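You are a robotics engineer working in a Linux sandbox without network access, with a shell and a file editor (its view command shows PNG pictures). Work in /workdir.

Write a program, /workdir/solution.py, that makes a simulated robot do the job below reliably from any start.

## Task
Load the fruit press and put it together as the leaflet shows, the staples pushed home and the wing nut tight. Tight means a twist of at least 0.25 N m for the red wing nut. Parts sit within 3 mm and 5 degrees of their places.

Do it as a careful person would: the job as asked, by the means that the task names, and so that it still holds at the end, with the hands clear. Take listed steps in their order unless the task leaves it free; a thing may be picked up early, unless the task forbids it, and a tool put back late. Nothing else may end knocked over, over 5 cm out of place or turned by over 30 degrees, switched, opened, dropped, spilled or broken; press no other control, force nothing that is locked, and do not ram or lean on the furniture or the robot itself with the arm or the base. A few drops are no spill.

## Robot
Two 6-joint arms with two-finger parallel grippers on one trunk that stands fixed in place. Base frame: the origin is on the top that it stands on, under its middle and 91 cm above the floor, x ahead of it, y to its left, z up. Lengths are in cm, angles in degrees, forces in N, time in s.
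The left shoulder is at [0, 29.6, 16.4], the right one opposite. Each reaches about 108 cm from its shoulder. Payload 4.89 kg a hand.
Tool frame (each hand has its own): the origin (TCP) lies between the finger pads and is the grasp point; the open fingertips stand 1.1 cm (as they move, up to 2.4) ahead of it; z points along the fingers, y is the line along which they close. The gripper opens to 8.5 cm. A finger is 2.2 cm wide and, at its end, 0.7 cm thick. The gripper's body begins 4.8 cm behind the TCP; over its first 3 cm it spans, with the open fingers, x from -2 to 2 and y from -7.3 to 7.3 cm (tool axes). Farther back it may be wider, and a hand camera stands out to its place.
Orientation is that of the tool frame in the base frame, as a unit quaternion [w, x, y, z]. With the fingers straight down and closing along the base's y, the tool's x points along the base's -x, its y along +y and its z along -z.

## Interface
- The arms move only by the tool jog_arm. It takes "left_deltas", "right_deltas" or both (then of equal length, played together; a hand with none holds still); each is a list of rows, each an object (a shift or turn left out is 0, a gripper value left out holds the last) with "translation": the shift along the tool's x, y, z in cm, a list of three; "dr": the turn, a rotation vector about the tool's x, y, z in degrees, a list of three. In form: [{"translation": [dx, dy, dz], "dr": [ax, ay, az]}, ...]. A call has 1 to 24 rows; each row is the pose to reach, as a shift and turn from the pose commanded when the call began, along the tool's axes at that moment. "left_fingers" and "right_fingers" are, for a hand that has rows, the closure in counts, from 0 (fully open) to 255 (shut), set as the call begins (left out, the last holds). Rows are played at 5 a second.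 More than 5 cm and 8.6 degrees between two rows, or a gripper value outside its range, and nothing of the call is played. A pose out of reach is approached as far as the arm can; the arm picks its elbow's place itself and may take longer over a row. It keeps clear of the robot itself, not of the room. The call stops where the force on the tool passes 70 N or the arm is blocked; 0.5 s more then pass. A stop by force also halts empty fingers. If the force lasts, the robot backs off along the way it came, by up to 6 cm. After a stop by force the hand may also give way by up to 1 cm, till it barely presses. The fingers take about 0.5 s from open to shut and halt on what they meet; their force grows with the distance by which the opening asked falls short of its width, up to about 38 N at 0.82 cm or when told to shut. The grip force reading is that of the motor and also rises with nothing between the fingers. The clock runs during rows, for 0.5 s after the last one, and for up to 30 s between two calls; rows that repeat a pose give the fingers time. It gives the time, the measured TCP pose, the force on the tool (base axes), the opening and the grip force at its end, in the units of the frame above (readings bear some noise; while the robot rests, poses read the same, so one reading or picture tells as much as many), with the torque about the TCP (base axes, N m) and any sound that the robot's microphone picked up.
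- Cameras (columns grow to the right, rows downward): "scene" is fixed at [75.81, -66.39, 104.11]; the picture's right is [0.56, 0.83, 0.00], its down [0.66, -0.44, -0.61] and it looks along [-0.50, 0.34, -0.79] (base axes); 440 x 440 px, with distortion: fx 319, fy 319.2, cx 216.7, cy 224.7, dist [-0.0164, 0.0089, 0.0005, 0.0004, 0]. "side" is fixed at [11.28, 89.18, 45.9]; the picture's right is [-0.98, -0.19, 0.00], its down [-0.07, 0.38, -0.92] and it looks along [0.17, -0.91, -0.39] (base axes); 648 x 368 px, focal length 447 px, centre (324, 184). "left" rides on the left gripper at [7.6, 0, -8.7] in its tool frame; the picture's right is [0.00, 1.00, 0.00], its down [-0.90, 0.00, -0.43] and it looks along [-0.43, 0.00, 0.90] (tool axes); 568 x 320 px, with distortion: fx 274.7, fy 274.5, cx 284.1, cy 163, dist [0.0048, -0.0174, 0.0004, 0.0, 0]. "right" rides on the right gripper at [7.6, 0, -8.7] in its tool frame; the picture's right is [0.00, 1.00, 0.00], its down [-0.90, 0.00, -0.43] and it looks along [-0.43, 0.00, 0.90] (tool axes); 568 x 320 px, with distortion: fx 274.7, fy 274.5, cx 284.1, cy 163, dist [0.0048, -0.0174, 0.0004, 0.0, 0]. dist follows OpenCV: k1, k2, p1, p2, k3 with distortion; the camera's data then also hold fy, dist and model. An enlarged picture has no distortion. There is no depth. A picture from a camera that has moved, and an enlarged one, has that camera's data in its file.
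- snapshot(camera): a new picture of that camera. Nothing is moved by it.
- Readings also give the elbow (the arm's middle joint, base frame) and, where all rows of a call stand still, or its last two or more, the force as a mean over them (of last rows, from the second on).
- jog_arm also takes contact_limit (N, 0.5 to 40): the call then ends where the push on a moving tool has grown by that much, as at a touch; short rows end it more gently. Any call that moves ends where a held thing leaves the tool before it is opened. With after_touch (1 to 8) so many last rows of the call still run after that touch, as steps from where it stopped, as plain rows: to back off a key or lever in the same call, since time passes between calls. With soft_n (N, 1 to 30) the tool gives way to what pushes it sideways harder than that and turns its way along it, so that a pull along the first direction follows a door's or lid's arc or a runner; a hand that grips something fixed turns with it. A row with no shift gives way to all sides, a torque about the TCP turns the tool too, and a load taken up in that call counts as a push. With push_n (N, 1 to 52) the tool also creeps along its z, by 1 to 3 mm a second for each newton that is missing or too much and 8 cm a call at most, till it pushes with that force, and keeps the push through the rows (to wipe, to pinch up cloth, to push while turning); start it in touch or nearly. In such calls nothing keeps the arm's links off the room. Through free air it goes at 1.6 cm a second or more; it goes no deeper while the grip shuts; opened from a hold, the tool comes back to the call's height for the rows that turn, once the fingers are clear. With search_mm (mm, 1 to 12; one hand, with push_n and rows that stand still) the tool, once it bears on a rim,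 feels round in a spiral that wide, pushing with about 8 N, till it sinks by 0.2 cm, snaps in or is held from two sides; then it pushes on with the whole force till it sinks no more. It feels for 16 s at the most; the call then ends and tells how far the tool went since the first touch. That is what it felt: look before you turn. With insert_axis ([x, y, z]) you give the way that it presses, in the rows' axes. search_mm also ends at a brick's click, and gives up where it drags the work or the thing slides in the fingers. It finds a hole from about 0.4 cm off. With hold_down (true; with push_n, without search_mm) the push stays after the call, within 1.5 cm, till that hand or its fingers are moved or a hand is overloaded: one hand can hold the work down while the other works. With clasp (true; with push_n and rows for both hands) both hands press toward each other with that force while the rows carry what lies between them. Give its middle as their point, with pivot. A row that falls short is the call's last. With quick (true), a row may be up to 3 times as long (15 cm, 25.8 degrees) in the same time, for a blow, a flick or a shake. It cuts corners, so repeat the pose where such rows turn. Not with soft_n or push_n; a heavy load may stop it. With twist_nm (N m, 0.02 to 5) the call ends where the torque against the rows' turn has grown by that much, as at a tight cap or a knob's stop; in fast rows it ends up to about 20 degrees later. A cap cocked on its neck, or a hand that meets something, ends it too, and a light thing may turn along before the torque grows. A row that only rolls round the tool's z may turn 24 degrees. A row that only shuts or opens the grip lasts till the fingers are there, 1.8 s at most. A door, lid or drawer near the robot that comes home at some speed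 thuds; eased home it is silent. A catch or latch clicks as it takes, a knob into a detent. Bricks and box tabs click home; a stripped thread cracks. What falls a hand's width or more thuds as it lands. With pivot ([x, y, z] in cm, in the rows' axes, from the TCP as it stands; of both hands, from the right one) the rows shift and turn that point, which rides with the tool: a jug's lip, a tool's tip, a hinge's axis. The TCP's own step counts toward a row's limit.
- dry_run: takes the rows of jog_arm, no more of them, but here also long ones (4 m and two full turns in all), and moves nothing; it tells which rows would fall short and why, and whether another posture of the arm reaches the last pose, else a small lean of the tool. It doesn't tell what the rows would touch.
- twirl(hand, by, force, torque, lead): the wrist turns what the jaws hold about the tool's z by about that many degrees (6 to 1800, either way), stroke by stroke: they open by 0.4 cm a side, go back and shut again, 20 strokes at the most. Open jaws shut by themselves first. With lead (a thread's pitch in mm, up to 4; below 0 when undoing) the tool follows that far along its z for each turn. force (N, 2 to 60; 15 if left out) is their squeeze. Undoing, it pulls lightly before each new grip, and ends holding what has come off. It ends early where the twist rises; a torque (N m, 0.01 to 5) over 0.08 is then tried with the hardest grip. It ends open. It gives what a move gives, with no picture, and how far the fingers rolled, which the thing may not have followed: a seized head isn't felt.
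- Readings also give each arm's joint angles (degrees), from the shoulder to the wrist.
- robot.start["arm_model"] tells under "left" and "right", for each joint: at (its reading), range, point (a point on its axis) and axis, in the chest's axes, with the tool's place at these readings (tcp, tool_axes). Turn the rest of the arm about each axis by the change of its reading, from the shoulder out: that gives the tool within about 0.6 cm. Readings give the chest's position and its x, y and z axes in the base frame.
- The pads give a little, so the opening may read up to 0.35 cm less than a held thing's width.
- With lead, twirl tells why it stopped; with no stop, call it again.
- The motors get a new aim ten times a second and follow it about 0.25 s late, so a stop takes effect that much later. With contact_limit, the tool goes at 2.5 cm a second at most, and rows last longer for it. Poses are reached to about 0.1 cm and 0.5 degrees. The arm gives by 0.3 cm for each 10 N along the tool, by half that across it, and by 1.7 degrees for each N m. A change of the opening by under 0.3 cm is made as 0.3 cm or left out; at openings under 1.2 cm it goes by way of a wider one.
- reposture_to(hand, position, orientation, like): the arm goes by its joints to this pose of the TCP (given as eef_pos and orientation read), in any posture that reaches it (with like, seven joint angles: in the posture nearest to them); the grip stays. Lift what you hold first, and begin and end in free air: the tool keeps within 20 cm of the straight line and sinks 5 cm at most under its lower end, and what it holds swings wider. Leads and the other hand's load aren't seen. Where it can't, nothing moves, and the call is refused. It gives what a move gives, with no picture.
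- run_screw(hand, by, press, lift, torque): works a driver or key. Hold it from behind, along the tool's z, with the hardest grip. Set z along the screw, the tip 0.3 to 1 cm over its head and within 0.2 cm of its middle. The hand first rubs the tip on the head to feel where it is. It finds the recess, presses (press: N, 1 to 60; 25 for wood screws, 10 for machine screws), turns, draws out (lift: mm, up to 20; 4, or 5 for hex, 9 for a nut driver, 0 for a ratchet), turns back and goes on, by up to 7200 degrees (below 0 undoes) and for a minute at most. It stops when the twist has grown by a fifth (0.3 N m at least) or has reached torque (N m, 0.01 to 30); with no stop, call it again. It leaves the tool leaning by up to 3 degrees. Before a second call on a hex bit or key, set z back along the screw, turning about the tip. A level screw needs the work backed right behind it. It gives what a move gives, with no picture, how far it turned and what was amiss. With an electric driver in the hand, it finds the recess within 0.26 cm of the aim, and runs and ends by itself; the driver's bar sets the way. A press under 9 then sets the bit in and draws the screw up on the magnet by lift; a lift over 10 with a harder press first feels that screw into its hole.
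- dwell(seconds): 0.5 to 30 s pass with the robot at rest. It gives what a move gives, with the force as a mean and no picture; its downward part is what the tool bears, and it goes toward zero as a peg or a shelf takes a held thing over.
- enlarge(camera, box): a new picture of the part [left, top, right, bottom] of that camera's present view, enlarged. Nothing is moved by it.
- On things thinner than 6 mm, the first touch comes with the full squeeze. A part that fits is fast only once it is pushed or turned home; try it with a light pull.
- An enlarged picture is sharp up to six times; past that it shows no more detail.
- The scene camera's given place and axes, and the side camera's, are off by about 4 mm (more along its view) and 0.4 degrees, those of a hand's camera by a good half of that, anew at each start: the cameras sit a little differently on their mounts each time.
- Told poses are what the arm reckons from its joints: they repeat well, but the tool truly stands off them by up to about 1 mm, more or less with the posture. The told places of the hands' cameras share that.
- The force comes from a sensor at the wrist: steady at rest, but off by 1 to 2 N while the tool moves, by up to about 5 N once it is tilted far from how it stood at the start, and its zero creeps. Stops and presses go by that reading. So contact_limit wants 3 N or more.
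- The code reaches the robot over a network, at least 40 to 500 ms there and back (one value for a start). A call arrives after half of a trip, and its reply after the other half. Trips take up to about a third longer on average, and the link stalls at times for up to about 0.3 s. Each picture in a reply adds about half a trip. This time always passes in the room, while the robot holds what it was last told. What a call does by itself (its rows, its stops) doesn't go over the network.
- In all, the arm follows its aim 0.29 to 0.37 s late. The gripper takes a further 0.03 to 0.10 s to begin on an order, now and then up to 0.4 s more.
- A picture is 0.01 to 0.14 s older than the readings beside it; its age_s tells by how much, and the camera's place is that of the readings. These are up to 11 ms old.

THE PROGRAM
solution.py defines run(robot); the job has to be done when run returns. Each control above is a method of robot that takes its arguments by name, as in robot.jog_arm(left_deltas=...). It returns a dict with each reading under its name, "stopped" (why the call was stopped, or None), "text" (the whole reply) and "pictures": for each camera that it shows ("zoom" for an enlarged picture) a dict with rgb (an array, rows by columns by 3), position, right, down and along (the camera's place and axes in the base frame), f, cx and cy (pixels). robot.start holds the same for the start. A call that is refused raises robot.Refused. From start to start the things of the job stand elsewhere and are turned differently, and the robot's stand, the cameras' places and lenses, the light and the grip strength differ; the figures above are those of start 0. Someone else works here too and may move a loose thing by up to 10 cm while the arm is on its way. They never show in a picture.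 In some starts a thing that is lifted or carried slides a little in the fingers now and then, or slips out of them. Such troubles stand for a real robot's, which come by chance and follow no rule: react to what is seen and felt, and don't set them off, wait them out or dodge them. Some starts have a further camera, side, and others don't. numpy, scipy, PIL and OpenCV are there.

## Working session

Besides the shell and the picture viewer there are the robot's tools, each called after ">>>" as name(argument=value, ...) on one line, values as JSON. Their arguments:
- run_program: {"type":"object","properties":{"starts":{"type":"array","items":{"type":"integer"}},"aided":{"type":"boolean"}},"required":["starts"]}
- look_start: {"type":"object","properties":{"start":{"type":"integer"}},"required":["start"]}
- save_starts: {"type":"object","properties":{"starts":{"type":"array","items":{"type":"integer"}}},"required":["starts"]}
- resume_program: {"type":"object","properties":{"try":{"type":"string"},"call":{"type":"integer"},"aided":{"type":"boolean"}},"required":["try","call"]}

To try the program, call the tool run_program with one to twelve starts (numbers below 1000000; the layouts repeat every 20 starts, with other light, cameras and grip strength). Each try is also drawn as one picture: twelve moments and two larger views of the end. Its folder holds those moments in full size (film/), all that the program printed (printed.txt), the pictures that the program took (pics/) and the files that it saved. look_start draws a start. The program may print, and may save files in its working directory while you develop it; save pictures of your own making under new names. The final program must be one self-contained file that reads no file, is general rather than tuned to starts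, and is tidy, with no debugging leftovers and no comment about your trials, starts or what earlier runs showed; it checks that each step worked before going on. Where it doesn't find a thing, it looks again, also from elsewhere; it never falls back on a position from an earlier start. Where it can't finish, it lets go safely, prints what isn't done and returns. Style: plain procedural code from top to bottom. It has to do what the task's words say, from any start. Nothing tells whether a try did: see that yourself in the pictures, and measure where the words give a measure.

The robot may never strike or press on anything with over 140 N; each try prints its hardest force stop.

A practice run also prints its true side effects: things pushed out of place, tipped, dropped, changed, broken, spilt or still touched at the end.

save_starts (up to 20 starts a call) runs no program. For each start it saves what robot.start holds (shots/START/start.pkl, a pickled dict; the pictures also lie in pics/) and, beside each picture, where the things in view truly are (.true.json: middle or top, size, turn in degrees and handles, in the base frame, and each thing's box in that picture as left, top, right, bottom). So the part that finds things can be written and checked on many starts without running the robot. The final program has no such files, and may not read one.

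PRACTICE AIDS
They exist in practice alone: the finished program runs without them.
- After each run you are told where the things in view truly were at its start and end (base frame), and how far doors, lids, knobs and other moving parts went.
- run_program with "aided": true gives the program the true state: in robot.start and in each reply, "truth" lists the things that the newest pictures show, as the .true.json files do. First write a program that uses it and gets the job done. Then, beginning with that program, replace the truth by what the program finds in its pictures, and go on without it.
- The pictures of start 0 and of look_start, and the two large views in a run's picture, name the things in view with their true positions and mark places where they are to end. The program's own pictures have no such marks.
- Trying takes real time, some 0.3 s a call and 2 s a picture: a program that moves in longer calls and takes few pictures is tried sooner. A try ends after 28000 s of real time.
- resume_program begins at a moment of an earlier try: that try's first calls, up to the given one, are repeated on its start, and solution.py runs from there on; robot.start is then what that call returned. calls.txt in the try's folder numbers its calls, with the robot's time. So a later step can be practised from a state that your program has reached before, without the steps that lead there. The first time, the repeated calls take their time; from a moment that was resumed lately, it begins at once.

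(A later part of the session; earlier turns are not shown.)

```bash
cd /workdir; cat src/50_motion.py src/55_looking.py
```

```text
# ---------------------------------------------------------------- moving

READING = {}
THINGS = {}
HELD = {}
POLE = joined(prism(arc(4.6, count=10), 0, 7.5, 1.5), prism(rectangle(-8, 8.2, -2.8, 2.8), 7, 10.5, 1.0),
              placed(shift(0, 0, 9) @ turn(y=-14), prism(arc(2.6, count=8), 0, 70, 2.0)))
LOW_AIR = joined(prism(rectangle(14, 90, -62, 62), 0, 8.0, 50))


class Trouble(Exception):
    """A step didn't go as it should; it may be tried again after a new look round."""


class Setback(Trouble):
    """A step has to be done again, but all is known."""


def noted(reply):
    READING.update({key: value for key, value in reply.items() if key != 'pictures'})
    for hand, held in HELD.items():
        THINGS[held['name']]['pose'] = tool_pose(hand) @ held['pose']
    return reply


def tool_pose(hand):
    w, x, y, z = READING[hand + '_orientation']
    return frame(Rotation.from_quat([x, y, z, w]).as_matrix(), READING[hand + '_eef_pos'])


def joints_now(hand):
    return np.delete(np.array(READING[hand + '_joint angles'], float), 2)


def gap_now(hand):
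    return float(np.clip(READING[hand + '_finger_gap'], 0, OPEN))


def force_now(hand):
    return np.array(READING[hand + '_contact_force'], float)


def obstacles(left_out=None):
    """Shapes and poses of all things but one."""
    return [(POLE, np.eye(4))] + [(SHAPES[thing['kind']], thing['pose']) for name, thing in THINGS.items() if name != left_out]


def solids_of(things):
    return [planes @ inv(pose) for shape, pose in things for planes in shape['solids']]


def hand_room(tool, gap, things, load=None):
    """How far the gripper and its load (shape and pose in the tool frame) keep from the table and the things."""
    room = 3.0
    for shape, pose in [(gripper_shape(gap), tool)] + ([(load[0], tool @ load[1])] if load else []):
        room = min(moved(pose, shape['edges'][:, :3])[:, 2].min(), distance_between(shape, pose, things, room))
    return room


def arm_room(hand, joints, gap, things, other_joints, load=None, other_gap=OPEN):
    """How far the arm keeps from the table and the things, and arm and load from the robot itself."""
    room = body_room(hand, joints, gap, other_joints, other_gap)
    if room < 0:
        return room
    balls = np.vstack(arm_balls(hand, joints)[1:])
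    if load:
        own = np.vstack([arm_balls(hand, joints)[0], *arm_balls(OTHER[hand], other_joints)])
        pose, other_hand = link_poses(hand, joints)[4] @ load[1], (gripper_shape(other_gap), link_poses(OTHER[hand], other_joints)[4])
        room = distance_between(load[0], pose, [other_hand], distance_to(load[0], pose, own[:, :3], own[:, 3], room))
    return min(room, (balls[:, 2] - balls[:, 3]).min(),
               *[distance_to(shape, pose, balls[:, :3], balls[:, 3], room) for shape, pose in things])


def room_at(hand, joints, gap, things, load=None):
    room = arm_room(hand, joints, gap, things, joints_now(OTHER[hand]), load, gap_now(OTHER[hand]))
    return room if room < 0 else min(room, hand_room(link_poses(hand, joints)[4], gap, things, load))


def load_of(hand):
    return (SHAPES[THINGS[HELD[hand]['name']]['kind']], HELD[hand]['pose']) if hand in HELD else None


def line(start, end, step=4.5, angle=8.0):
    """Poses along the straight way from one pose to another."""
    way, vector = end[:3, 3] - start[:3, 3], rotation_vector(inv(start) @ end)
    count = int(max(1, np.ceil(norm(way) / step), np.ceil(norm(vector) / angle)))
    return [shift(*way * part) @ start @ turn(*vector * part) for part in np.arange(1, count + 1) / count]


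def play(robot, hand, poses, gap=None, **options):
    """Takes the tool through the poses; gives the reason for a stop, or None."""
    if gap is not None:
        options[hand + '_fingers'] = int(np.clip(round(255 * (1 - gap / OPEN)), 0, 255))
    base = tool_pose(hand)
    for first in range(0, len(poses), 20):
        steps = [inv(base) @ pose for pose in poses[first:first + 20]]
        options[hand + '_deltas'] = [{'translation': s[:3, 3].tolist(), 'dr': rotation_vector(s).tolist()} for s in steps]
        stopped = noted(robot.jog_arm(**options))['stopped']
        if stopped:
            return stopped
        base = base @ steps[-1]
    return None


def glide(robot, hand, goal, step=3.0, **options):
    return play(robot, hand, line(tool_pose(hand), goal, step) + [goal], **options)


def set_fingers(robot, hand, gap):
    play(robot, hand, [tool_pose(hand)] * 3, gap)
    return gap_now(hand)


def joint_way(hand, stations):
    """Joint angles along straight joint moves through the stations, close enough to serve as rows."""
    fine = [a + (b - a) * part for a, b in zip(stations, stations[1:])
            for part in np.linspace(0, 1, int(np.abs(b - a).max() / 0.7) + 2)[1:]]
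    way, last, before = [], link_poses(hand, stations[0])[4], stations[0]
    for joints in fine:
        if len(line(last, link_poses(hand, joints)[4], 4.6, 8.0)) > 1 or np.abs(joints - (way or stations[:1])[-1]).max() > 12:
            way.append(before)
            last = link_poses(hand, before)[4]
        before = joints
    return way + [stations[-1]]


def searched_way(first, last, clear, passable):
    """Joint stations from first to last, found by growing a tree of clear moves from either end, or None."""
    dice, trees = np.random.default_rng(int(READING['time'])), [[[first]], [[last]]]
    for attempt in range(500):
        tree = trees[attempt % 2]
        via = tree[dice.integers(len(tree))][-1] + dice.normal(size=6) * (25, 14, 14, 18, 12, 35) * dice.uniform(0.3, 1.3)
        if link_poses('left', via)[4][2, 2] > 0.2 or not clear(via):
            continue
        ways = []
        for tree in trees:
            nearest = sorted(tree, key=lambda way: norm((way[-1] - via) * (1, 1, 1, 0.5, 0.5, 0.2)))[:2]
            ways.append(next((way + [via] for way in nearest if passable([way[-1], via])), None))
            tree += ways[-1:] if ways[-1] else []
        if all(ways):
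            return ways[0] + ways[1][-2::-1]
    return None


def route(hand, goal, gap, search=False):
    """Poses that take the hand to the goal clear of everything and above all that is loose, or None."""
    start, things, load = tool_pose(hand), obstacles(HELD.get(hand, {}).get('name')) + [(LOW_AIR, np.eye(4))], load_of(hand)
    first, last = joints_now(hand), joints_for(hand, goal)
    if last is None:
        return None
    ends = [(pose[:3, 3], room_at(hand, joints, gap, things, load)) for pose, joints in ((start, first), (goal, last))]

    def raised(pose, height):
        return joints_for(hand, shift(z=max(0, height - pose[2, 3])) @ pose)

    def clear(joints):
        point = link_poses(hand, joints)[4][:3, 3]
        needed = min(2.0, *[room - 0.15 + 0.15 * norm(point - end) for end, room in ends])
        return room_at(hand, joints, gap, things, load) >= needed

    def passable(stations):
        way = joint_way(hand, stations)
        return all(clear(joints) for joints in way[2::4] + way[::4] + way[1::2])

    detours = [[]] + [[raised(start, height), raised(goal, height)] for height in (18, 24, 30, 36, 43)]
    for height in (32, 42):
        hub = np.array([(first[0] + last[0]) / 2, -5, 88 - height / 2, 83 - height / 2, 90, (first[5] + last[5]) / 2])
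        detours.append([raised(start, height), hub, raised(goal, height)])
        detours.append([raised(start, height), np.r_[first[0], hub[1:]], np.r_[last[0], hub[1:]], raised(goal, height)])
    ways = ([first, *detour, last] for detour in detours if all(joints is not None for joints in detour))
    stations = next(filter(passable, ways), None) or (search and searched_way(first, last, clear, passable))
    return [link_poses(hand, joints)[4] for joints in joint_way(hand, stations)] if stations else None


def travel(robot, hand, goal, gap=None):
    """Moves the hand through free air."""
    poses = route(hand, goal, gap or gap_now(hand), True)
    if poses is None:
        raise Trouble('there is no clear way for the %s arm' % hand)
    stopped = play(robot, hand, poses + [poses[-1]], gap)
    if not stopped and norm((goal - tool_pose(hand))[:3, 3]) > 0.15:
        stopped = glide(robot, hand, goal)
    if stopped or norm((goal - tool_pose(hand))[:3, 3]) > 0.6:
        raise Trouble('the %s arm fell short' % hand)


def parked_joints(hand, heading):
    return np.array([-heading, -20, 100, 80, 90, -heading / 2])


def park(robot, hand, heading=60):
    if np.abs(joints_now(hand) - parked_joints(hand, heading))[:3].max() > 3:
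        travel(robot, hand, link_poses(hand, parked_joints(hand, heading))[4])


# ---------------------------------------------------------------- looking

# Where the left camera aims for the survey, and the heading from which it looks; mirrored for the right one.
STATIONS = [(22, 26, -90), (46, 26, -90), (40, 14, -30), (16, 14, -30), (46, 20, 90), (22, 20, 90), (34, 40, 110), (34, 32, 150)]

# Changes of pose after which a kind looks much the same, though it isn't.
TWINS = {'half': [flip @ turn(z=21.75 * staves) for flip in (turn(), shift(z=WALL_TOP) @ turn(y=180)) for staves in (0, 1, -1, 2, -2)][1:],
         'block': [turned_about(turn(), (0, 0, 1.2), (0, 90, 0))]}
FIXED = np.full(6, 0.001)
FAIR, GOOD = 0.42, 0.6


def begin(robot):
    noted(robot.start)
    READING.update(lens={}, tried=[])
    for hand in SIDE:
        shot = robot.start['pictures'][hand]
        READING['lens'][hand] = {'f': shot['f'], 'centre': np.array([shot['cx'], shot['cy']]), 'size': np.array(shot['rgb'].shape[1::-1])}
        SHOULDER[hand] = np.array(robot.start['arm_model'][hand]['point'][0]) + READING['chest position']


def shape_of(name):
    return SHAPES[THINGS[name]['kind']]


def middle_of(name):
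    return moved(THINGS[name]['pose'], shape_of(name)['middle'])


def points_of(name):
    return moved(THINGS[name]['pose'], shape_of(name)['edges'][:, :3])


def solids_but(name):
    return solids_of(obstacles(name))


def aimed(point, distance, yaw, lean):
    """The tool pose whose camera sees the point from a distance, looking towards yaw and leaning from the vertical."""
    tool = turn(z=yaw) @ turn(y=33 - lean) @ DOWN
    sight = (turn(z=yaw) @ turn(y=-lean))[:3, :3] @ (0, 0, -distance)
    return shift(*point - sight - (tool @ CAMERA)[:3, 3]) @ tool


def robot_solids(hand, joints):
    """The solids of the robot that may come before this hand's camera."""
    other, cube = OTHER[hand], solid(arc(1.05, count=8), -0.9, 0.9)
    balls = np.vstack([*arm_balls(hand, joints)[:2], *arm_balls(other, joints_now(other))])
    arms = [np.c_[cube[:, :3], cube[:, 3] * ball[3] - cube[:, :3] @ ball[:3]] for ball in balls]
    return arms + solids_of([(gripper_shape(gap_now(other)), tool_pose(other))])


def blockers_now(hand):
    return robot_solids(hand, joints_now(hand)) + solids_of([(gripper_shape(gap_now(hand)), tool_pose(hand))])[:-1]


def wide_picture(robot, hand):
    """The whole view of a hand's camera, with a mask of where the robot is out of the way."""
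    view = view_of(robot.snapshot(camera=hand)['pictures'][hand], hand, blockers_now(hand))
    camera, size = camera_of(view), view['rgb'].shape[1::-1]
    pixels = np.dstack(np.meshgrid(*[np.arange(4, count, 8) for count in size]))
    rays = np.dstack([(pixels - view['centre']) / view['f'], np.ones(pixels.shape[:2])]).reshape(-1, 3) @ camera[:3, :3].T
    ends = camera[:3, 3] + rays * (camera[2, 3] / np.maximum(-rays[:, 2:], 0.2))
    free = ~hidden(ends, camera[:3, 3], view['blockers'] + POLE['solids']).reshape(pixels.shape[:2])
    view['free'] = cv2.erode(cv2.resize(free.astype(np.float32), size), np.ones((7, 7)))
    return view


def picture(robot, hand, points, margin=1.5):
    """A view from the hand's camera, enlarged to the points with a margin (cm) around them."""
    lens = READING['lens'][hand]
    local = moved(inv(tool_pose(hand) @ CAMERA @ MOUNT[hand]), points)
    depth = np.maximum(local[:, 2:], 3)
    pixels, spare = local[:, :2] / depth * lens['f'] + lens['centre'], margin * lens['f'] / np.median(depth)
    low, high = np.clip(pixels.min(0) - spare, 0, lens['size']), np.clip(pixels.max(0) + spare, 0, lens['size'])
    size = lens['size'] * np.clip(((high - low) / lens['size']).max(), 1 / 6, 1)
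    corner = np.clip((low + high - size) / 2, 0, lens['size'] - size)
    if size[0] > 0.92 * lens['size'][0]:
        return wide_picture(robot, hand)
    box = np.r_[corner, corner + size].round().astype(int).tolist()
    return view_of(robot.enlarge(camera=hand, box=box)['pictures']['zoom'], hand, blockers_now(hand))


def take_viewpoint(robot, hand, points, distance, eyes=(), lean=35, hiding=(), keep_from=()):
    """Takes the hand's camera to where it sees the points, from another side than the given eyes; tells whether it could.

    hiding are solids that shouldn't come between; keep_from are joint angles that the other arm is yet to take.
    """
    middle, things, options = (points.min(0) + points.max(0)) / 2, obstacles() + [(LOW_AIR, np.eye(4))], []
    for yaw in range(-180, 180, 20):
        for steeper, farther in ((0, 0), (12, 0), (24, 0), (0, 8), (16, 8)):
            tool = aimed(middle, distance + farther, yaw, lean - steeper)
            joints, eye = joints_for(hand, tool), (tool @ CAMERA)[:3, 3]
            if allowed(joints, 5):
                apart = 1.3 * min([0.9] + [norm(np.cross(unit(eye - middle), unit(other - middle))) for other in eyes])
                options.append((apart - steeper / 120 - farther / 60 - np.abs(joints - joints_now(hand)).max() / 900, tool, joints))
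    best = None
    for merit, tool, joints in sorted(options, key=lambda option: -option[0]):
        if best and merit < best[0]:
            break
        if room_at(hand, joints, OPEN, things) > 2 and all(body_room(hand, joints, OPEN, other) > 2 for other in keep_from):
            eye, some = (tool @ CAMERA)[:3, 3], points[::len(points) // 20 + 1]
            merit -= 1.5 * hidden(some, eye, list(hiding) + robot_solids(hand, joints)).mean()
            if (not best or merit > best[0]) and route(hand, tool, OPEN):
                best = merit, tool
    if best:
        travel(robot, hand, best[1], OPEN)
    return best is not None


def views_around(robot, hand, name, count, distance):
    views = []
    while len(views) < count and take_viewpoint(robot, hand, points_of(name), distance, [camera_of(view)[:3, 3] for view in views],
                                                hiding=solids_but(name)):
        views.append(picture(robot, hand, points_of(name)))
    return views


def set_pan(pose):
    """Notes where the pan stands, and with it all that is on it."""
    for thing in THINGS.values():
        if 'seat' in thing:
            thing['pose'] = pose @ inv(THINGS['pan']['pose']) @ thing['pose']
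    THINGS['pan']['pose'] = pose


def best_fit(name, views, starts, slack=LOOSE, spans=SPANS, axes=np.eye(3), shape=None):
    """The fit from the first starting pose, unless one from another is clearly better."""
    blockers = solids_but(name)
    fits = [fitted(shape or shape_of(name), pose, views, blockers, slack, spans, axes) for pose in starts]
    return max(fits, key=lambda fit: fit[1] * (1.02 if fit is fits[0] else 1))


def searched_fit(name, views, start):
    """The best fit from around the starting pose; where that is poor, from many others farther off."""
    dice, middle, twins = np.random.default_rng(0), shape_of(name)['middle'], TWINS.get(THINGS[name]['kind'], [])
    pose, score = best_fit(name, views, [start] + [turned_about(start, moved(start, middle), (*xy, 0)) for xy in arc(9, count=4)])
    for spread in (0.3, 0.6, 1.0, 1.5):
        others = [shift(*dice.normal(size=3) * 1.2 * spread) @ turned_about(pose, moved(pose, middle), dice.normal(size=3) * 12 * spread)
                  for pose in ([pose] * 6 if spread < 0.5 else [start, pose] * 10)]
        pose, score = best_fit(name, views, [pose] + others)
        if twins and 'felt' not in THINGS[name]:
            pose, score = best_fit(name, views, [pose] + [pose @ twin for twin in twins])
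        if score > GOOD:
            break
    return pose, score


def colour_match(volume, kind, pose):
    cells = ((upper_edges(SHAPES[kind], pose, 40)[1] - (*CORNER, 0)) / (CELL, CELL, LAYER)).round().astype(int) + (RIM, RIM, 0)
    i, j, layer = np.clip(cells, 0, np.array(volume.shape)[[2, 3, 0]] - 1).T
    return volume[layer, BINS + 1 + list(COLOURS).index(KINDS[kind][1]), i, j].mean() / 255


def stands_free(kind, pose):
    """Whether a thing could lie so: on the table or a board, and in no other thing."""
    others = [(shape_of(name), thing['pose']) for name, thing in THINGS.items() if thing['kind'] not in ('holder', 'unseen')]
    lowest = moved(pose, SHAPES[kind]['edges'][:, :3])[:, 2].min()
    apart = all(norm(moved(pose, SHAPES[kind]['middle']) - middle_of(name)) > 0.5 * SHAPES[kind]['reach'] + 1
                for name, thing in THINGS.items() if thing['kind'] == kind)
    return apart and -0.6 < lowest < 2.7 and distance_between(SHAPES[kind], pose, others + [(POLE, np.eye(4))]) > -0.5


def blank_out(volume, name):
    """Takes the cues that a thing accounts for out of the volume."""
    points, mask = points_of(name), np.zeros(volume.shape[2:], np.uint8)
    cells = ((points[:, :2] - CORNER) / CELL + RIM).round().astype(np.int32)[:, ::-1]
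    kind = THINGS[name]['kind']
    if kind in ('board', 'half'):
        mask[tuple(np.clip(cells[:, ::-1], 0, np.array(mask.shape) - 1).T)] = 1
        mask = cv2.dilate(mask, np.ones((3, 3)))
    else:
        cv2.fillConvexPoly(mask, cv2.convexHull(cells), 1)
    volume[:int(points[:, 2].max() / LAYER) + 2, :BINS + 1, mask > 0] //= 2 if kind == 'board' else 8


def locate(volume, views, kind, rests):
    """Adds to the known things those of this kind that the views show."""
    names = [name for name in ([kind] if KINDS[kind][0] == 1 else [kind + ' 1', kind + ' 2']) if name not in THINGS]
    shape, blockers, fits = SHAPES[kind], solids_but(None), []
    slack = LOOSE if kind in TASK else LEVEL
    for _, group in likely_poses(volume, kind, 12 if kind in ('half', 'block', 'staple', 'leaflet') else 5, rests) if names else []:
        near = [view for view in views if in_picture(view, projected(view, moved(group[0], shape['middle']))[0], -4 * shape['reach'])]
        pose = max((fitted(shape, pose, near, blockers, slack, (0.8, 0.5, 0.35)) for pose in group), key=lambda fit: fit[1])[0]
        pose, score = fitted(shape, pose, near, blockers, slack, (0.5, 0.35, 0.3))
        fits.append((score * (0.3 + 0.7 * colour_match(volume, kind, pose)), pose))
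    for score, pose in sorted(fits, key=lambda fit: -fit[0]):
        if names and score > 0.12 and stands_free(kind, pose):
            THINGS[names[0]] = {'kind': kind, 'pose': pose, 'score': score}
            blank_out(volume, names.pop(0))


def pan_in(views):
    """The pan's pose from wide views: first its rim, then the way that its spout points."""
    shape = SHAPES['pan']
    rough = [fitted(shape, group[0], views, slack=LEVEL) for _, group in likely_poses(cue_volume(views), 'pan', 3, [turn()])]
    pose = max(rough, key=lambda fit: fit[1])[0]
    edges = shape['edges']
    spout = {**shape, 'edges': edges[edges[:, 1] < -11]}
    pose = max((pose @ turn(z=yaw) for yaw in range(0, 360, 2)), key=lambda pose: fitted(spout, pose, views, (), FIXED, (0.35,))[1])
    pose, score = fitted(shape, pose, views, solids_but('pan'), LEVEL)
    if score < 0.1:
        raise Trouble('the pan is not to be seen')
    return pose


def sweep(robot, offset):
    """Wide views of the whole table from both hands."""
    views = []
    THINGS['unseen'] = {'kind': 'unseen', 'pose': np.eye(4)}
    for hand in SIDE:
        park(robot, OTHER[hand])
        for x, y, yaw in STATIONS:
            goal = aimed(np.array([x, -SIDE[hand] * y, 0]), 44, -SIDE[hand] * (yaw - offset), 30)
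            poses = route(hand, goal, OPEN)
            if poses:
                play(robot, hand, poses + poses[-1:] * 2, OPEN)
                views.append(wide_picture(robot, hand))
    del THINGS['unseen']
    return views


def calibrate(robot, views):
    """Fits the mounts of both cameras, and the pan's pose, to views of the pan from all round."""
    close = []
    for hand in ('right', 'left'):
        park(robot, OTHER[hand])
        close += views_around(robot, hand, 'pan', 5, 32)
    for _ in range(2):
        set_pan(fitted(SHAPES['pan'], THINGS['pan']['pose'], views + close, solids_but('pan'), LEVEL, calibrate=True)[0])


def take_stock(views, all_rests=False):
    """Finds in wide views all that isn't on the press."""
    for name in [name for name, thing in THINGS.items() if name != 'pan' and 'seat' not in thing]:
        del THINGS[name]
    volume = cue_volume(views)
    blank_out(volume, 'pan')
    for kind in list(KINDS)[1:]:
        locate(volume, views, kind, KINDS[kind][4][:4 if all_rests else 2 if kind == 'half' else 1])
    for name, thing in list(THINGS.items()):
        if thing['kind'] == 'staple' and 'seat' not in thing and tilt_of(thing['pose']) < 20:
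            THINGS['holder of ' + name] = {'kind': 'holder', 'pose': thing['pose']}


def survey(robot, round_number):
    """Looks over the whole table; each round from a little elsewhere."""
    views = sweep(robot, (0, 15, -12)[round_number % 3])
    pose = pan_in(views)
    THINGS.setdefault('pan', {'kind': 'pan', 'pose': pose})
    set_pan(pose)
    if 'calibrated' not in READING:
        set_pan(fitted(SHAPES['pan'], pose, views, slack=LEVEL, calibrate=True)[0])
        take_stock(views)
        calibrate(robot, views)
        READING['calibrated'] = True
    take_stock(views, round_number > 0)


def examine(robot, name):
    """Measures a thing's pose from close by; gives the views."""
    thing, views = THINGS[name], []
    for hand in sorted(SIDE, key=lambda hand: abs(norm(middle_of(name)[:2] - SHOULDER[hand][:2]) - 36)):
        if len(views) < 2:
            park(robot, OTHER[hand])
            views += views_around(robot, hand, name, 2 - len(views), 28)
    pose, score = searched_fit(name, views, thing['pose'])
    if score < FAIR:
        thing.pop('seat', None)
        raise Trouble('the %s is not where it was seen' % name)
    thing['pose'], thing['score'] = pose, score
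    return views
```

```bash
cd /workdir; cat src/60_planning.py
```

```text
# ---------------------------------------------------------------- planning grasps

PARKINGS = (60, 110, 160, 20)
HOVER = SPINDLE_TOP + 2.5
PASSING = 11.0

# In the leaflet's order: each kind's seats in the press frame, and the height above its seat from which it is set down.
TASK = {
    'bag': ([turn(z=yaw) @ shift(z=FLOOR) for yaw in (0, 180)], 1.0),
    'half': ([turn(z=yaw) @ shift(z=FLOOR) for yaw in (0, 180)], 1.2),
    'staple': ([shift(x, 0, FLOOR + LUG_TOP - PIN_LENGTH) for x in (LUG_X, -LUG_X)], 2.9),
    'moon': ([turn(z=yaw) @ shift(z=9.2) for yaw in (0, 180)], 4.6),
    'block': ([shift(x, 0, 12.0) for x in (2.33, -2.33)], 1.2),
    'plate': ([shift(z=14.4)], 5.3),
    'washer': ([shift(z=16.8)], 2.9),
    'nut': ([shift(z=17.2)], 2.5),
}


def pinches(point, closing, pointing, width, tilts, cost=0.0, bite=0.0):
    """Grasps whose fingertips reach as far as the point, tilted about a line along which they close, that bite behind it."""
    grasps, closing, pointing = [], np.array(closing, float), np.array(pointing, float)
    for tilt in sorted({sign * tilt for tilt in tilts for sign in (1, -1)}):
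        along = moved(turn(*tilt * closing), pointing)
        tip = point - 1.1 * abs(np.sin(np.radians(tilt))) * pointing + bite * (along - (along @ pointing) * pointing)
        for across in (closing, -closing):
            grasps.append({'pose': frame(np.c_[np.cross(across, along), across, along], tip - fingertip(width) * along),
                           'width': width, 'cost': cost + abs(tilt) / 150})
    return grasps


def grasps_of(kind):
    """The grasps by which a kind is brought to its seat, and those by which it is picked up where it lies otherwise."""
    x_axis, y_axis, z_axis = np.eye(3)
    grasps = []
    if kind == 'bag':
        for x in (0, 1.9, -1.9, 2.2, -2.2):
            far = np.sqrt(5.72 ** 2 - max(abs(x) - 1.1, 0) ** 2)
            grasps += pinches((x, (far + 1.02) / 2, 1.6), y_axis, -z_axis, far - 1.02, (0, 15, 20, 25, 30, 45), abs(x) / 10)
        for x in (0, 2.0, -2.0):
            grasps += pinches((x, 3.6, 2.6), z_axis, y_axis, 5.2, (0, 35), 0.2) + pinches((x, 2.6, 2.6), z_axis, -y_axis, 5.2, (0, 35), 0.2)
    if kind == 'half':
        for angle in np.linspace(13.9, 166.1, 8):
            outward, cost = moved(turn(z=angle), x_axis), abs(angle - 90) / 120
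            grasps += pinches(6.5 * outward + (0, 0, 5.9), outward, -z_axis, 0.8, (0, 20, 25, 30, 35, 45, 55, 65), cost, 1.3)
            grasps += pinches(6.5 * outward + (0, 0, 2.6), outward, z_axis, 0.8, (0, 30, 55), cost + 0.3, 1.3)
    if kind == 'staple':
        grasps += pinches((0, 0, 3.55), x_axis, -z_axis, 1.0, (0, 15, 25, 35, 45), 0, 0.5)
        grasps += pinches((0, 0, 2.9), y_axis, -z_axis, 3.6, (0, 20, 45), 0.9)
        for side in (1, -1):
            grasps += pinches((0.38 * side, 0, 3.0), y_axis, side * x_axis, 3.6, (0, 30, 45), 1.0)
    if kind == 'moon':
        for x in np.arange(-2, 2.1, 0.5):
            grasps += pinches((x, 3.17, 1.42), y_axis, -z_axis, 1.35, (0, 20, 25, 30, 35, 40), abs(x) / 20)
        grasps += pinches((0, 3.45, 0.25), y_axis, -z_axis, 5.1, (0, 30), 0.3) + pinches((0, 3.45, 0.8), y_axis, z_axis, 5.1, (0, 20), 0.3)
        grasps += pinches((0, 4.2, 0.6), z_axis, -y_axis, 1.17, (0, 30), 0.3)
    if kind == 'block':
        for roll, width, height in ((0, 2.2, 2.4), (90, 2.4, 2.2), (180, 2.2, 2.4), (270, 2.4, 2.2)):
            closing, pointing = moved(turn(y=roll), [x_axis, -z_axis])
            for y in (0, 2.3, -2.3, 2.8, -2.8):
                grasps += pinches((0, y, 1.2) + (height / 2 - 0.35) * pointing, closing, pointing, width, (0, 10, 20, 45), abs(y) / 20)
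                grasps += pinches((0, y, 1.2) - 0.25 * pointing, closing, pointing, width, (0, 20, 35), 0.7 + abs(y) / 10)
    for yaw in range(0, 360, 20) if kind in ('plate', 'washer') else []:
        outward, closing = moved(turn(z=yaw), [x_axis, y_axis])
        if kind == 'plate':
            grasps += pinches(2.6 * outward + (0, 0, 0.4), z_axis, -outward, 0.8, (0,), 0.3)
            grasps += pinches(2.8 * outward + (0, 0, 1.3), closing, z_axis, 7.95, (0,), 0.3)
        if kind == 'plate' and yaw < 180:
            grasps += pinches((0, 0, 1.0), closing, -z_axis, 3.4, (0, 20, 35))
        if kind == 'washer' and yaw < 180:
            grasps += pinches((0, 0, -0.3), closing, -z_axis, 3.6, (0, 20, 35)) + pinches((0, 0, 0.1), closing, -z_axis, 3.6, (0,), 0.8)
    for side in (1, -1) if kind == 'nut' else []:
        flats = moved(turn(z=22.5 * side), y_axis)
        grasps += pinches((0, 0, 0.8), flats, -z_axis, 3.33, (0, 25, 40))
        grasps += pinches((3.8 * side, 0, 2.7), y_axis, z_axis, 1.4, (0, 30), 0.3)
        for pointing in (y_axis, -y_axis):
            grasps += pinches((3.8 * side, 0, 2.1) + 0.6 * pointing, z_axis, pointing, 1.78, (0, 30, 50), 0.3)
    return grasps


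def likes_of(kind):
    """The changes of pose that leave a kind looking and fitting the same."""
    middle = SHAPES[kind]['middle']
    yaws = {'staple': 180, 'block': 180, 'plate': 30, 'washer': 30, 'nut': 30}.get(kind, 360)
    flips = (0, 180) if kind in ('bag', 'block', 'washer') else (0,)
    return [turn(z=yaw) @ turned_about(np.eye(4), middle, (0, flip, 0)) for yaw in range(0, 360, yaws) for flip in flips]


def way_in(tool):
    """The poses from which the tool comes in to a grasp: high up, and a little way back along the fingers."""
    back = tool @ shift(z=-6)
    return shift(z=max(0, 13.5 - back[2, 3])) @ back, back


def lifted(pose, kind, height):
    """The pose of a thing when it is raised until its lowest point is at least at that height."""
    return shift(z=max(2.0, height - moved(pose, SHAPES[kind]['edges'][:, :3])[:, 2].min())) @ pose


def entry(kind, tool):
    """The poses, from its seat, by which a part comes in when the tool holds it so: tight fits go in tipped, one side first."""
    if kind == 'half':
        tipped = turned_about(np.eye(4), (0, WALL_OUTER, 0), (-5.5, 0, 0))
        return [shift(0, -0.15, 1.2) @ tipped, shift(0, -0.15, 0.1) @ tipped, shift(0, 0.25, 0.1) @ tipped, shift(0, 0.25, 0.15)]
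    if kind == 'moon':
        side = -np.sign(tool[0, 2])
        return [shift(x * side, -0.04, z) @ turn(y=12 * side) for x, z in ((-0.35, 5.1), (-0.35, 3.8), (-0.05, 3.2), (0.03, 1.6))] + [shift(z=1.2)]
    return []


def release_gap(grasp):
    return grasp['width'] + 0.6


def openings(name, pose, grasps, things):
    """The grasps that have room among these things, each with its opening and merit."""
    kind, found = THINGS[name]['kind'], []
    for grasp in grasps:
        tool = pose @ grasp['pose']
        for spare in (1.8, 1.0) if hand_room(tool, grasp['width'], things) > 0.05 else []:
            room = min(hand_room(tool, grasp['width'] + spare, things + [(SHAPES[kind], pose)]) + 0.05,
                       hand_room(tool @ shift(z=-2), grasp['width'] + spare, things) - 0.05)
            if room > 0.15:
                merit = min(room, 0.5) + spare / 4 - grasp['cost'] - 0.3 * READING['tried'].count((kind, grasp['number']))
                found.append({**grasp, 'opening': min(grasp['width'] + spare, OPEN), 'merit': merit})
                break
    return sorted(found, key=lambda grasp: -grasp['merit'])


def takeable(name, pose):
    from_above = [grasp for grasp in GRASPS[THINGS[name]['kind']] if (pose @ grasp['pose'])[2, 2] < -0.35]
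    return openings(name, pose, from_above, obstacles(name))


def placings(name, grasps, goals):
    """The pairs of grasp and goal that leave the gripper room to let go, with their merits, the best first."""
    things, options = obstacles(name), []
    for goal in goals:
        steepest = -0.99 if THINGS[name]['kind'] == 'nut' and goal[2, 3] > FLOOR else -0.35
        for grasp in grasps:
            tool = goal @ grasp['pose']
            room = hand_room(tool, release_gap(grasp), things) if tool[2, 2] < steepest else -1
            if room > 0.05:
                options.append((grasp['merit'] + 1.5 * min(room, 0.5) + 0.5 * min(room, 1.1), grasp, goal))
    return sorted(options, key=lambda option: -option[0])


def reach_room(hand, tools, gap, things, parkings=PARKINGS):
    """The parking of the other arm that leaves this one room at all these tool poses, and that room."""
    ways, best = [joints_for(hand, tool) for tool in tools], (None, -9.0)
    for parking in parkings if all(map(allowed, ways)) else []:
        room = min(arm_room(hand, joints, gap, things, parked_joints(OTHER[hand], parking)) for joints in ways)
        if room > best[1] + 0.3:
            best = parking, room
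        if room > 1.5:
            break
    return best


def room_to_take(name, pose, hand, grasp):
    tool = pose @ grasp['pose']
    return reach_room(hand, [tool, *way_in(tool), lifted(pose, THINGS[name]['kind'], 11) @ grasp['pose']], grasp['opening'], obstacles(name))


def room_to_place(name, goal, hand, grasp, parkings=PARKINGS):
    kind, tool = THINGS[name]['kind'], goal @ grasp['pose']
    tools = [tool, way_in(tool)[0], lifted(goal, kind, HOVER if goal[2, 3] >= FLOOR - 0.1 else 11) @ grasp['pose']]
    tools += [goal @ step @ grasp['pose'] for step in entry(kind, grasp['pose'])[-2:-1]]
    return reach_room(hand, tools, release_gap(grasp), obstacles(name), parkings)


def plan_move(name, pose, grasps, goals):
    """The best way to bring a thing from its pose to one of the goals by one of the grasps, or None."""
    taking, best = {}, None
    for merit, grasp, goal in placings(name, grasps, goals):
        if best and merit < best['merit'] + 0.02:
            break
        for hand in SIDE:
            if (hand, grasp['number']) not in taking:
                taking[hand, grasp['number']] = room_to_take(name, pose, hand, grasp)
            parking, room = taking[hand, grasp['number']]
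            if room > 0.4:
                room = min(room, room_to_place(name, goal, hand, grasp, (parking,))[1])
            crossings = int(SIDE[hand] * (pose @ grasp['pose'])[1, 3] > 10) + int(SIDE[hand] * (goal @ grasp['pose'])[1, 2] < -0.2)
            total = merit - 0.2 * max(2 - room, 0) - 0.1 * crossings
            if room > 0.4 and (not best or total > best['merit']):
                best = {'hand': hand, 'grasp': grasp, 'goal': goal, 'parking': parking, 'merit': total}
    return best


def meeting_pose(name, hand, giving, taking, waiting):
    """A pose in mid-air at which this hand can hold a thing by one grasp while the other hand comes to take it by another, or None."""
    dice, things, taker, best = np.random.default_rng(0), obstacles(name) + [(LOW_AIR, np.eye(4))], OTHER[hand], (None, 1.0)
    for axes in Rotation.random(1500, dice).as_matrix():
        pose = frame(axes, dice.uniform((28, -30, 22), (52, 30, 42))) @ shift(*-shape_of(name)['middle'])
        tools = [pose @ grasp['pose'] @ shift(z=-back) for back in (0, PASSING) for grasp in (giving, taking)]
        if max(tools[0][2, 2], tools[1][2, 2]) > 0.25 or not allowed(joints_for(hand, tools[0]), 12):
            continue
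        ways = [joints_for(which, tool) for which, tool in zip((hand, taker) * 2, tools)]
        if all(allowed(joints, 12) for joints in ways):
            room = min(arm_room(taker, ways[3], taking['opening'], things, ways[0], other_gap=giving['width']),
                       arm_room(hand, ways[2], release_gap(giving), things, ways[1], other_gap=taking['width']),
                       arm_room(hand, ways[0], giving['width'], things, parked_joints(taker, waiting)),
                       hand_room(tools[0], OPEN, things, (shape_of(name), inv(giving['pose']))), hand_room(tools[3], OPEN, things))
            meet = min(body_room(taker, ways[1], taking['opening'], ways[0], giving['width']),
                       body_room(hand, ways[0], release_gap(giving), ways[1], taking['width']))
            merit = room + 0.1 * min(norm(pose[:2, 3] - THINGS['pan']['pose'][:2, 3]), 20) - pose[2, 3] / 50
            if meet > 0.3 and room > 1.5 and merit > best[1]:
                best = pose, merit
    return best[0]


def plan_passing(name, hand, giving, goals, waiting):
    """How the other hand, parked at waiting, can take a thing from this one in mid-air so that it reaches one of the goals; or None."""
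    afloat, misses = shift(z=100), set()
    giver = [(gripper_shape(giving['width']), afloat @ giving['pose'])]
    grasps = [grasp for grasp in GRASPS[THINGS[name]['kind']] if any((goal @ grasp['pose'])[2, 2] < -0.35 for goal in goals)]
    for _, grasp, goal in placings(name, openings(name, afloat, grasps, giver), goals):
        pairs = [(giving['pose'] @ shift(z=-max(back, 0)), grasp['pose'] @ shift(z=min(back, 0))) for back in (0, 2, -2, 5, -5)]
        if grasp['number'] in misses or any(distance_between(gripper_shape(release_gap(giving)), first, [(gripper_shape(grasp['opening']), second)]) < 0.5
                                            for first, second in pairs):
            continue
        parking, room = room_to_place(name, goal, OTHER[hand], grasp)
        meeting = meeting_pose(name, hand, giving, grasp, waiting) if room > 0.4 else None
        if meeting is not None:
            return {'hand': OTHER[hand], 'grasp': grasp, 'goal': goal, 'parking': parking, 'meeting': meeting}
        misses |= {grasp['number']} if room > 0.4 else set()
        if len(misses) > 5:
            break
    return None


def plan_handover(name, grasps, goals):
    """A move that only picks a thing up, by a grasp from which the other hand can take it on to one of the goals; or None."""
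    for grasp in grasps:
        for hand in SIDE:
            parking, room = room_to_take(name, THINGS[name]['pose'], hand, grasp)
            if room > 0.4 and plan_passing(name, hand, grasp, goals, parking):
                return {'hand': hand, 'grasp': grasp, 'goal': None, 'parking': parking}
    return None


def free_spots(name):
    """Places on the table and the boards where there is room for a thing, the roomiest first."""
    boards = [thing['pose'] for thing in THINGS.values() if thing['kind'] == 'board']
    others = np.vstack([points_of(other) for other, thing in THINGS.items() if other != name and thing['kind'] != 'board'])
    radius, spots = {'half': 7.5, 'bag': 6.0, 'moon': 6.0}.get(THINGS[name]['kind'], 4.5), []
    for x in np.arange(18, 54, 2.0):
        for y in np.arange(-44, 45, 2.0):
            inset = max([-depth_outside(SHAPES['board']['solids'][0][:-2], moved(inv(board), (x, y, 0))) for board in boards] + [-99])
            room = min(norm(others[:, :2] - (x, y), axis=1).min(), norm(THINGS['pan']['pose'][:2, 3] - (x, y)) - PAN_RADIUS,
                       *[norm(SHOULDER[hand][:2] - (x, y)) - 18 for hand in SIDE])
            if abs(inset) > radius and room > radius + 1:
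                spots.append((min(room, radius + 6) - 0.02 * norm(middle_of(name)[:2] - (x, y)), (x, y, BOARD_TOP * (inset > 0))))
    chosen = []
    for _, spot in sorted(spots, reverse=True):
        if all(norm(np.subtract(spot, other)) > 7 for other in chosen):
            chosen.append(spot)
    return chosen[:5]


def standing(name, rests=()):
    """For each free spot and each way in which a thing may be left lying there, its poses."""
    shape, kind = shape_of(name), THINGS[name]['kind']
    usual = [turn(y=90), turn(y=-90)] if kind == 'staple' else [turn(), turn(y=180)] if kind in ('bag', 'block') else [turn()]
    for spot in free_spots(name):
        for rest in rests or usual:
            pose = rest @ shift(*-shape['middle'])
            pose = shift(z=-moved(pose, shape['edges'][:, :3])[:, 2].min()) @ pose
            poses = [shift(*spot) @ turn(z=yaw) @ pose for yaw in range(0, 360, 30)]
            yield [pose for pose in poses if distance_between(shape, shift(z=0.6) @ pose, obstacles(name)) > 0.5]


def plan_detour(name, grasps, goals):
    """A move that leaves a thing where it can be taken anew in a way that reaches one of the goals, or None."""
    for poses in standing(name) if THINGS[name]['kind'] not in ('staple', 'washer') else []:
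        for _ in range(3):
            move = plan_move(name, THINGS[name]['pose'], grasps, poses)
            if move is None:
                break
            if plan_move(name, move['goal'], takeable(name, move['goal']), goals):
                return move
            poses = [pose for pose in poses if pose is not move['goal']]
    return None


GRASPS = {kind: [{**grasp, 'number': number} for number, grasp in enumerate(grasps_of(kind))] for kind in TASK}
```

```bash
cd /workdir; cat src/70_handling.py
```

```text
# ---------------------------------------------------------------- taking and setting down

IN_HAND = np.array([0.3, 0.05, 0.3, 0.7, 2, 0.7])
NUDGED = np.array([1, 1, 0.001, 0.01, 0.01, 0.5])
ANCHOR = np.array([0.2, 0.2, 0.1, 0.001, 0.001, 0.001])

# How far a seated part may seem off: sideways, in height, in its turn and in its lean. The spindle centres the last three.
LIMITS = {'bag': (0.22, 0.3, 3, 3.5), 'half': (0.24, 0.24, 3, 2), 'staple': (0.28, 0.3, 4.3, 6), 'moon': (0.24, 0.3, 3.5, 3),
          'block': (0.22, 0.3, 3, 3.5), 'plate': (0.5, 0.3, 90, 4), 'washer': (0.5, 0.35, 90, 7), 'nut': (0.5, 0.35, 90, 6)}


def holds(hand):
    return hand in HELD and gap_now(hand) > max(0.2, HELD[hand]['grasp']['width'] - 0.8)


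def held_name(hand):
    if not holds(hand):
        raise Trouble('the %s has slipped out' % HELD[hand]['name'])
    return HELD[hand]['name']


def tool_for(hand, pose):
    return pose @ inv(HELD[hand]['pose'])


def measure_held(hand, views):
    """Finds how the thing sits in the fingers."""
    name, tool = held_name(hand), tool_pose(hand)
    pose, pads = THINGS[name]['pose'], moved(tool, (0, 0, 1))
    starts, slack = [pose] + [turned_about(pose, pads, angle * tool[:3, 1]) for angle in (-8, 8, -18, 18)], IN_HAND
    if THINGS[name]['kind'] == 'half':
        starts, slack = starts + [pose @ turn(z=yaw) for yaw in (-4, 4, -8, 8)], IN_HAND * (1.5, 3, 1.5, 3, 1.5, 4)
    pose, score = best_fit(name, views, starts, slack, SPANS, tool[:3, :3])
    starts = [pose] + [shift(*tool[:3, :3] @ (x, 0, z)) @ pose for x, z in arc(0.5, count=6)]
    pose, score = best_fit(name, views, starts, slack, SPANS[2:], tool[:3, :3])
    if score < 0.8 * FAIR:
        raise Trouble('the %s is not to be seen in the fingers' % name)
    THINGS[name]['pose'], HELD[hand]['pose'] = pose, inv(tool) @ pose


def look_at_held(robot, hand):
    measure_held(hand, [picture(robot, hand, points_of(held_name(hand)), 2.5)])


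def ease(robot, hand, goal, what, limit=8):
    """Moves straight and slowly to a pose that should be reached without a touch."""
    if glide(robot, hand, goal, 1.0, contact_limit=limit):
        raise Trouble('the %s hand was stopped %s' % (hand, what))


def touch_down(robot, hand, goal, past=0.0, limit=5):
    """Lowers the tool to the goal, or that much past it, unless it bears on something; gives how far above the goal it ends."""
    near = shift(z=0.7) @ goal
    if tool_pose(hand)[2, 3] < near[2, 3] + 0.3 or not glide(robot, hand, near, 0.4, contact_limit=limit):
        glide(robot, hand, shift(z=-past) @ goal, 0.11, contact_limit=limit)
    return tool_pose(hand)[2, 3] - goal[2, 3]


def close_on(robot, hand, name, grasp, origin):
    """Shuts the fingers on a thing; opens them again unless they meet it as they should."""
    thing = THINGS[name]
    miss = abs(set_fingers(robot, hand, 0) - grasp['width'])
    if miss > (0.11 if thing['kind'] == 'block' else 0.6):
        set_fingers(robot, hand, grasp['opening'])
        if miss < 0.3:
            thing.update(pose=thing['pose'] @ TWINS['block'][0], felt=True)
            raise Setback('the %s lies on another side than it seemed' % name)
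        raise Trouble('the fingers did not close on the %s as they should' % name)
    HELD[hand] = {'name': name, 'grasp': grasp, 'pose': inv(tool_pose(hand)) @ thing['pose'], 'origin': origin}


def grip(robot, name, move, views):
    """Takes hold of a thing where it lies, and sees how the fingers have it."""
    hand, grasp, thing = move['hand'], move['grasp'], THINGS[name]
    READING['tried'].append((thing['kind'], grasp['number']))
    park(robot, OTHER[hand], move['parking'])
    travel(robot, hand, way_in(thing['pose'] @ grasp['pose'])[0], grasp['opening'])
    view = picture(robot, hand, points_of(name))
    if best_fit(name, [view], [thing['pose']], 0.1 * LOOSE, SPANS[2:])[1] < 0.5 * thing['score']:
        READING['tried'].pop()
        raise Trouble('the %s has been moved' % name)
    thing['pose'] = best_fit(name, views + [view], [thing['pose']], spans=SPANS[3:])[0]
    tool = thing['pose'] @ grasp['pose']
    ease(robot, hand, way_in(tool)[1], 'above the ' + name)
    ease(robot, hand, tool, 'on its way to the ' + name)
    close_on(robot, hand, name, grasp, thing['pose'])
    try:
        look_at_held(robot, hand)
    except Trouble:
        del HELD[hand]
        set_fingers(robot, hand, grasp['opening'])
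        raise
    READING['tried'].pop()


def hand_over(robot, hand, goals, waiting):
    """Passes the held thing to the other hand in mid-air; gives the move by which that hand brings it to one of the goals."""
    name, taker, held = held_name(hand), OTHER[hand], HELD[hand]
    move = plan_passing(name, hand, {**held['grasp'], 'pose': inv(held['pose'])}, goals, waiting)
    if not move:
        raise Setback('the other hand cannot take the %s over' % name)
    grasp, thing = move['grasp'], THINGS[name]
    travel(robot, hand, tool_for(hand, move['meeting']))
    look_at_held(robot, hand)
    travel(robot, taker, thing['pose'] @ grasp['pose'] @ shift(z=-PASSING), grasp['opening'])
    views = [picture(robot, which, points_of(held_name(hand))) for which in (hand, taker)]
    measure_held(hand, views)
    thing['pose'] = pose = best_fit(name, views[1:], [thing['pose']], 0.04 * LOOSE, SPANS[2:])[0]
    leaving = taker
    try:
        ease(robot, taker, pose @ grasp['pose'], 'on its way to the ' + name)
        close_on(robot, taker, name, grasp, held['origin'])
        HELD[taker]['pose'], leaving = inv(tool_pose(taker)) @ pose, hand
        del HELD[hand]
        set_fingers(robot, hand, release_gap(held['grasp']) + 0.3)
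    finally:
        glide(robot, leaving, tool_pose(leaving) @ shift(z=-PASSING), 1.5)
    look_at_held(robot, taker)
    park(robot, hand, move['parking'])
    return move


def raise_held(robot, hand):
    """Lifts the held thing clear of all around it."""
    name = held_name(hand)
    pose, height = THINGS[name]['pose'], HOVER if over_press(name) else 11
    THINGS[name].pop('seat', None)
    ease(robot, hand, shift(z=3) @ tool_pose(hand), 'lifting the ' + name, 25)
    goal = tool_for(hand, lifted(pose, THINGS[name]['kind'], height))
    if goal[2, 3] > tool_pose(hand)[2, 3]:
        glide(robot, hand, goal, 1.0 if over_press(name) else 3.0)
    look_at_held(robot, hand)


def let_go(robot, hand):
    """Opens the fingers a little and draws them back."""
    gap = release_gap(HELD[hand]['grasp'])
    held_name(hand)
    del HELD[hand]
    set_fingers(robot, hand, gap)
    withdraw(robot, hand)


def withdraw(robot, hand):
    high, back = way_in(tool_pose(hand))
    play(robot, hand, line(tool_pose(hand), back, 1.0) + line(back, high, 2.0) + [high])


def set_down(robot, hand, goal):
    """Leaves the held thing on the table or a board."""
    name = held_name(hand)
    travel(robot, hand, tool_for(hand, lifted(goal, THINGS[name]['kind'], 11)))
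    look_at_held(robot, hand)
    touch_down(robot, hand, tool_for(hand, goal), 0.3)
    let_go(robot, hand)


# ---------------------------------------------------------------- seating parts on the press

def on_press(name):
    return inv(THINGS['pan']['pose']) @ THINGS[name]['pose']


def over_press(name):
    return norm(points_of(name)[:, :2] - THINGS['pan']['pose'][:2, 3], axis=1).min() < PAN_RADIUS - 0.5


def seated(kind):
    return [name for name, thing in THINGS.items() if thing['kind'] == kind and thing.get('seat') is not None]


def misfit(name, seat):
    """How far a part is from a seat: sideways, in height, in its turn and in its lean."""
    kind, pose, middle = THINGS[name]['kind'], on_press(name), shape_of(name)['middle']
    vector = min((rotation_vector(pose @ inv(seat @ like)) for like in likes_of(kind)), key=norm)
    way = moved(pose, middle) - moved(seat, middle)
    return np.array([norm(way[:2]), abs(way[2]), abs(vector[2]), norm(vector[:2])])


def sits_well(name, seat, share=1.0):
    """Whether a part is as near to a seat as it should be; with a share, that much nearer sideways and in its turn."""
    return (misfit(name, seat) < np.array(LIMITS[THINGS[name]['kind']]) * (share, 1, share, 1)).all()


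def aim_for(kind, place):
    """Where exactly to bring a part: staples and half-moon boards go by how the basket stands."""
    halves = [on_press(name) for name in seated('half')]
    if kind == 'staple':
        lugs = np.vstack([moved(half, [(-LUG_X, LUG_Y, LUG_TOP), (LUG_X, LUG_Y, LUG_TOP)]) for half in halves])
        first, second = lugs[lugs[:, 0] * place[0, 3] > 0]
        yaw = wrapped(np.degrees(np.arctan2(*(second - first)[1::-1])) - 90, 180)
        return shift(*(first + second)[:2] / 2, place[2, 3]) @ turn(z=yaw) @ frame(place[:3, :3])
    if kind == 'moon':
        half = max(halves, key=lambda half: half[1, 1] * place[1, 1])
        return shift(half[0, 3], 0.5 * half[1, 3]) @ place
    return place


def watch(robot, hand, name, places):
    """Brings the other hand's camera to where it sees a part at these places in the press frame; gives the hands that watch."""
    poses = [THINGS['pan']['pose'] @ place for place in places]
    tools = [tool_for(hand, pose) for pose in poses]
    ways = [joints_for(hand, tool) for tool in tools + [way_in(tools[-1])[0]]]
    if any(joints is None for joints in ways):
        raise Trouble('the %s arm cannot bring the %s to its seat as it holds it' % (hand, name))
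    hiding = solids_but(name) + solids_of([(gripper_shape(gap_now(hand)), tools[1])])
    points = np.vstack([moved(pose, shape_of(name)['edges'][:, :3]) for pose in poses[:2]])
    came = take_viewpoint(robot, OTHER[hand], points, 34, [(tools[1] @ CAMERA)[:3, 3]], 58, hiding, ways)
    return [hand, OTHER[hand]] if came else [hand]


def anchors_in(views):
    """Measures the press anew, as the first view shows it; gives for each camera the shift that makes it see the press just there."""
    press = joined(SHAPES['pan'], *[placed(on_press(name), SHAPES['half']) for name in seated('half')])
    pose, score = best_fit('pan', views, [THINGS['pan']['pose']], NUDGED, shape=press)
    if score < 0.6 * FAIR:
        raise Trouble('the pan is not where it was seen')
    starts = [pose] + [shift(*xy) @ pose for xy in arc(0.2, count=4)]
    fits = [best_fit('pan', [view], starts, ANCHOR, SPANS[2:], shape=press)[0] for view in views]
    set_pan(shift(*(fits[0] - pose)[:2, 3]) @ pose)
    return {view['hand']: THINGS['pan']['pose'] @ inv(fit) for view, fit in zip(views, fits)}


def sight_pan(robot, hands):
    """Looks at the press with these hands' cameras, and gives their anchors. The basket may shift until it is locked."""
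    views = [picture(robot, hand, points_of('pan'), 0.7) for hand in hands]
    anchors = anchors_in(views)
    views = [{**view, 'told': anchors[view['hand']] @ view['told']} for view in views]
    for name in seated('half') if not seated('moon') else []:
        THINGS[name]['pose'] = best_fit(name, views, [THINGS[name]['pose']], 0.1 * LOOSE, SPANS[3:])[0]
    return anchors


def anchored_views(robot, anchors, name):
    views = [picture(robot, hand, points_of(name)) for hand in anchors]
    return [{**view, 'told': anchors[view['hand']] @ view['told']} for view in views]


def bring_to_seat(robot, hand, place):
    """Carries the held part over its seat and lowers it there; gives the hands whose cameras watch."""
    name = held_name(hand)
    kind = THINGS[name]['kind']
    outward = unit(moved(place, shape_of(name)['middle']) * (1, 1, 0)) * (kind in ('bag', 'half', 'moon', 'block'))
    aside = shift(*0.5 * outward + (0, 0, TASK[kind][1])) @ place
    high = lifted(aside, kind, HOVER)

    def tool_at(pose):
        return tool_for(hand, THINGS['pan']['pose'] @ pose)

    def measure():
        measure_held(hand, anchored_views(robot, anchors, held_name(hand)))

    travel(robot, hand, tool_at(high))
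    hands = watch(robot, hand, held_name(hand), [high, aside, place])
    anchors = sight_pan(robot, hands)
    measure()
    if hand_room(tool_at(place), gap_now(hand) + 0.4, obstacles(name)) < -0.05:
        raise Setback('the %s has turned too far in the fingers' % name)
    glide(robot, hand, tool_at(high))
    ease(robot, hand, tool_at(aside), 'lowering the ' + name)
    anchors = sight_pan(robot, hands)
    measure()
    for offset in [(0, 0), (0, 0), *arc(0.15, count=4)]:
        aim = aim_for(kind, place)
        way = [shift(*offset) @ aim @ step for step in entry(kind, inv(HELD[hand]['pose']))] or [shift(*offset, TASK[kind][1]) @ aim]
        ease(robot, hand, tool_at(way[0]), 'over the seat of the ' + name)
        rows = [pose for a, b in zip(way, way[1:]) for pose in line(tool_at(a), tool_at(b), 0.25, 2)]
        if not play(robot, hand, rows, contact_limit=6):
            left = touch_down(robot, hand, tool_at(aim if rows or kind in ('bag', 'block') else shift(*offset) @ aim))
            if kind == 'nut' and left < 1.6 or kind == 'staple' and push_staple(robot, hand, tool_at(aim)):
                return hands
            measure()
            if kind not in ('nut', 'staple') and sits_well(name, aim, 0.7):
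                return hands
        glide(robot, hand, shift(z=max(tool_at(way[0])[2, 3] - tool_pose(hand)[2, 3], 0.3)) @ tool_pose(hand), 0.7)
        measure()
    raise Trouble('the %s does not go down to its seat' % name)


def push_staple(robot, hand, goal):
    """Pushes the held staple into the lugs, feeling for their holes if it bears on them; tells whether it went home."""
    if tool_pose(hand)[2, 3] > goal[2, 3] + PIN_LENGTH - 0.3:
        play(robot, hand, [tool_pose(hand)] * 3, push_n=10, search_mm=3, insert_axis=(-tool_pose(hand)[2, :3]).tolist())
        held_name(hand)
    if tool_pose(hand)[2, 3] < goal[2, 3] + PIN_LENGTH - 0.3:
        glide(robot, hand, shift(z=goal[2, 3] - 0.7 - tool_pose(hand)[2, 3]) @ tool_pose(hand), 0.12, contact_limit=12)
    return tool_pose(hand)[2, 3] < goal[2, 3] + 0.25


def check_seat(robot, anchors, name):
    """Measures a part that lies on the press, and notes it as seated if it sits well."""
    thing, seats = THINGS[name], TASK[THINGS[name]['kind']][0]
    thing['seat'] = None
    pose, score = searched_fit(name, anchored_views(robot, anchors, name), thing['pose'])
    if score < FAIR:
        raise Setback('the %s is not to be seen on its seat' % name)
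    thing.update(pose=pose, score=score)
    seat = min(range(len(seats)), key=lambda seat: misfit(name, seats[seat])[0])
    if not sits_well(name, seats[seat]):
        raise Setback('the %s does not sit well' % name)
    thing['seat'] = seat
```

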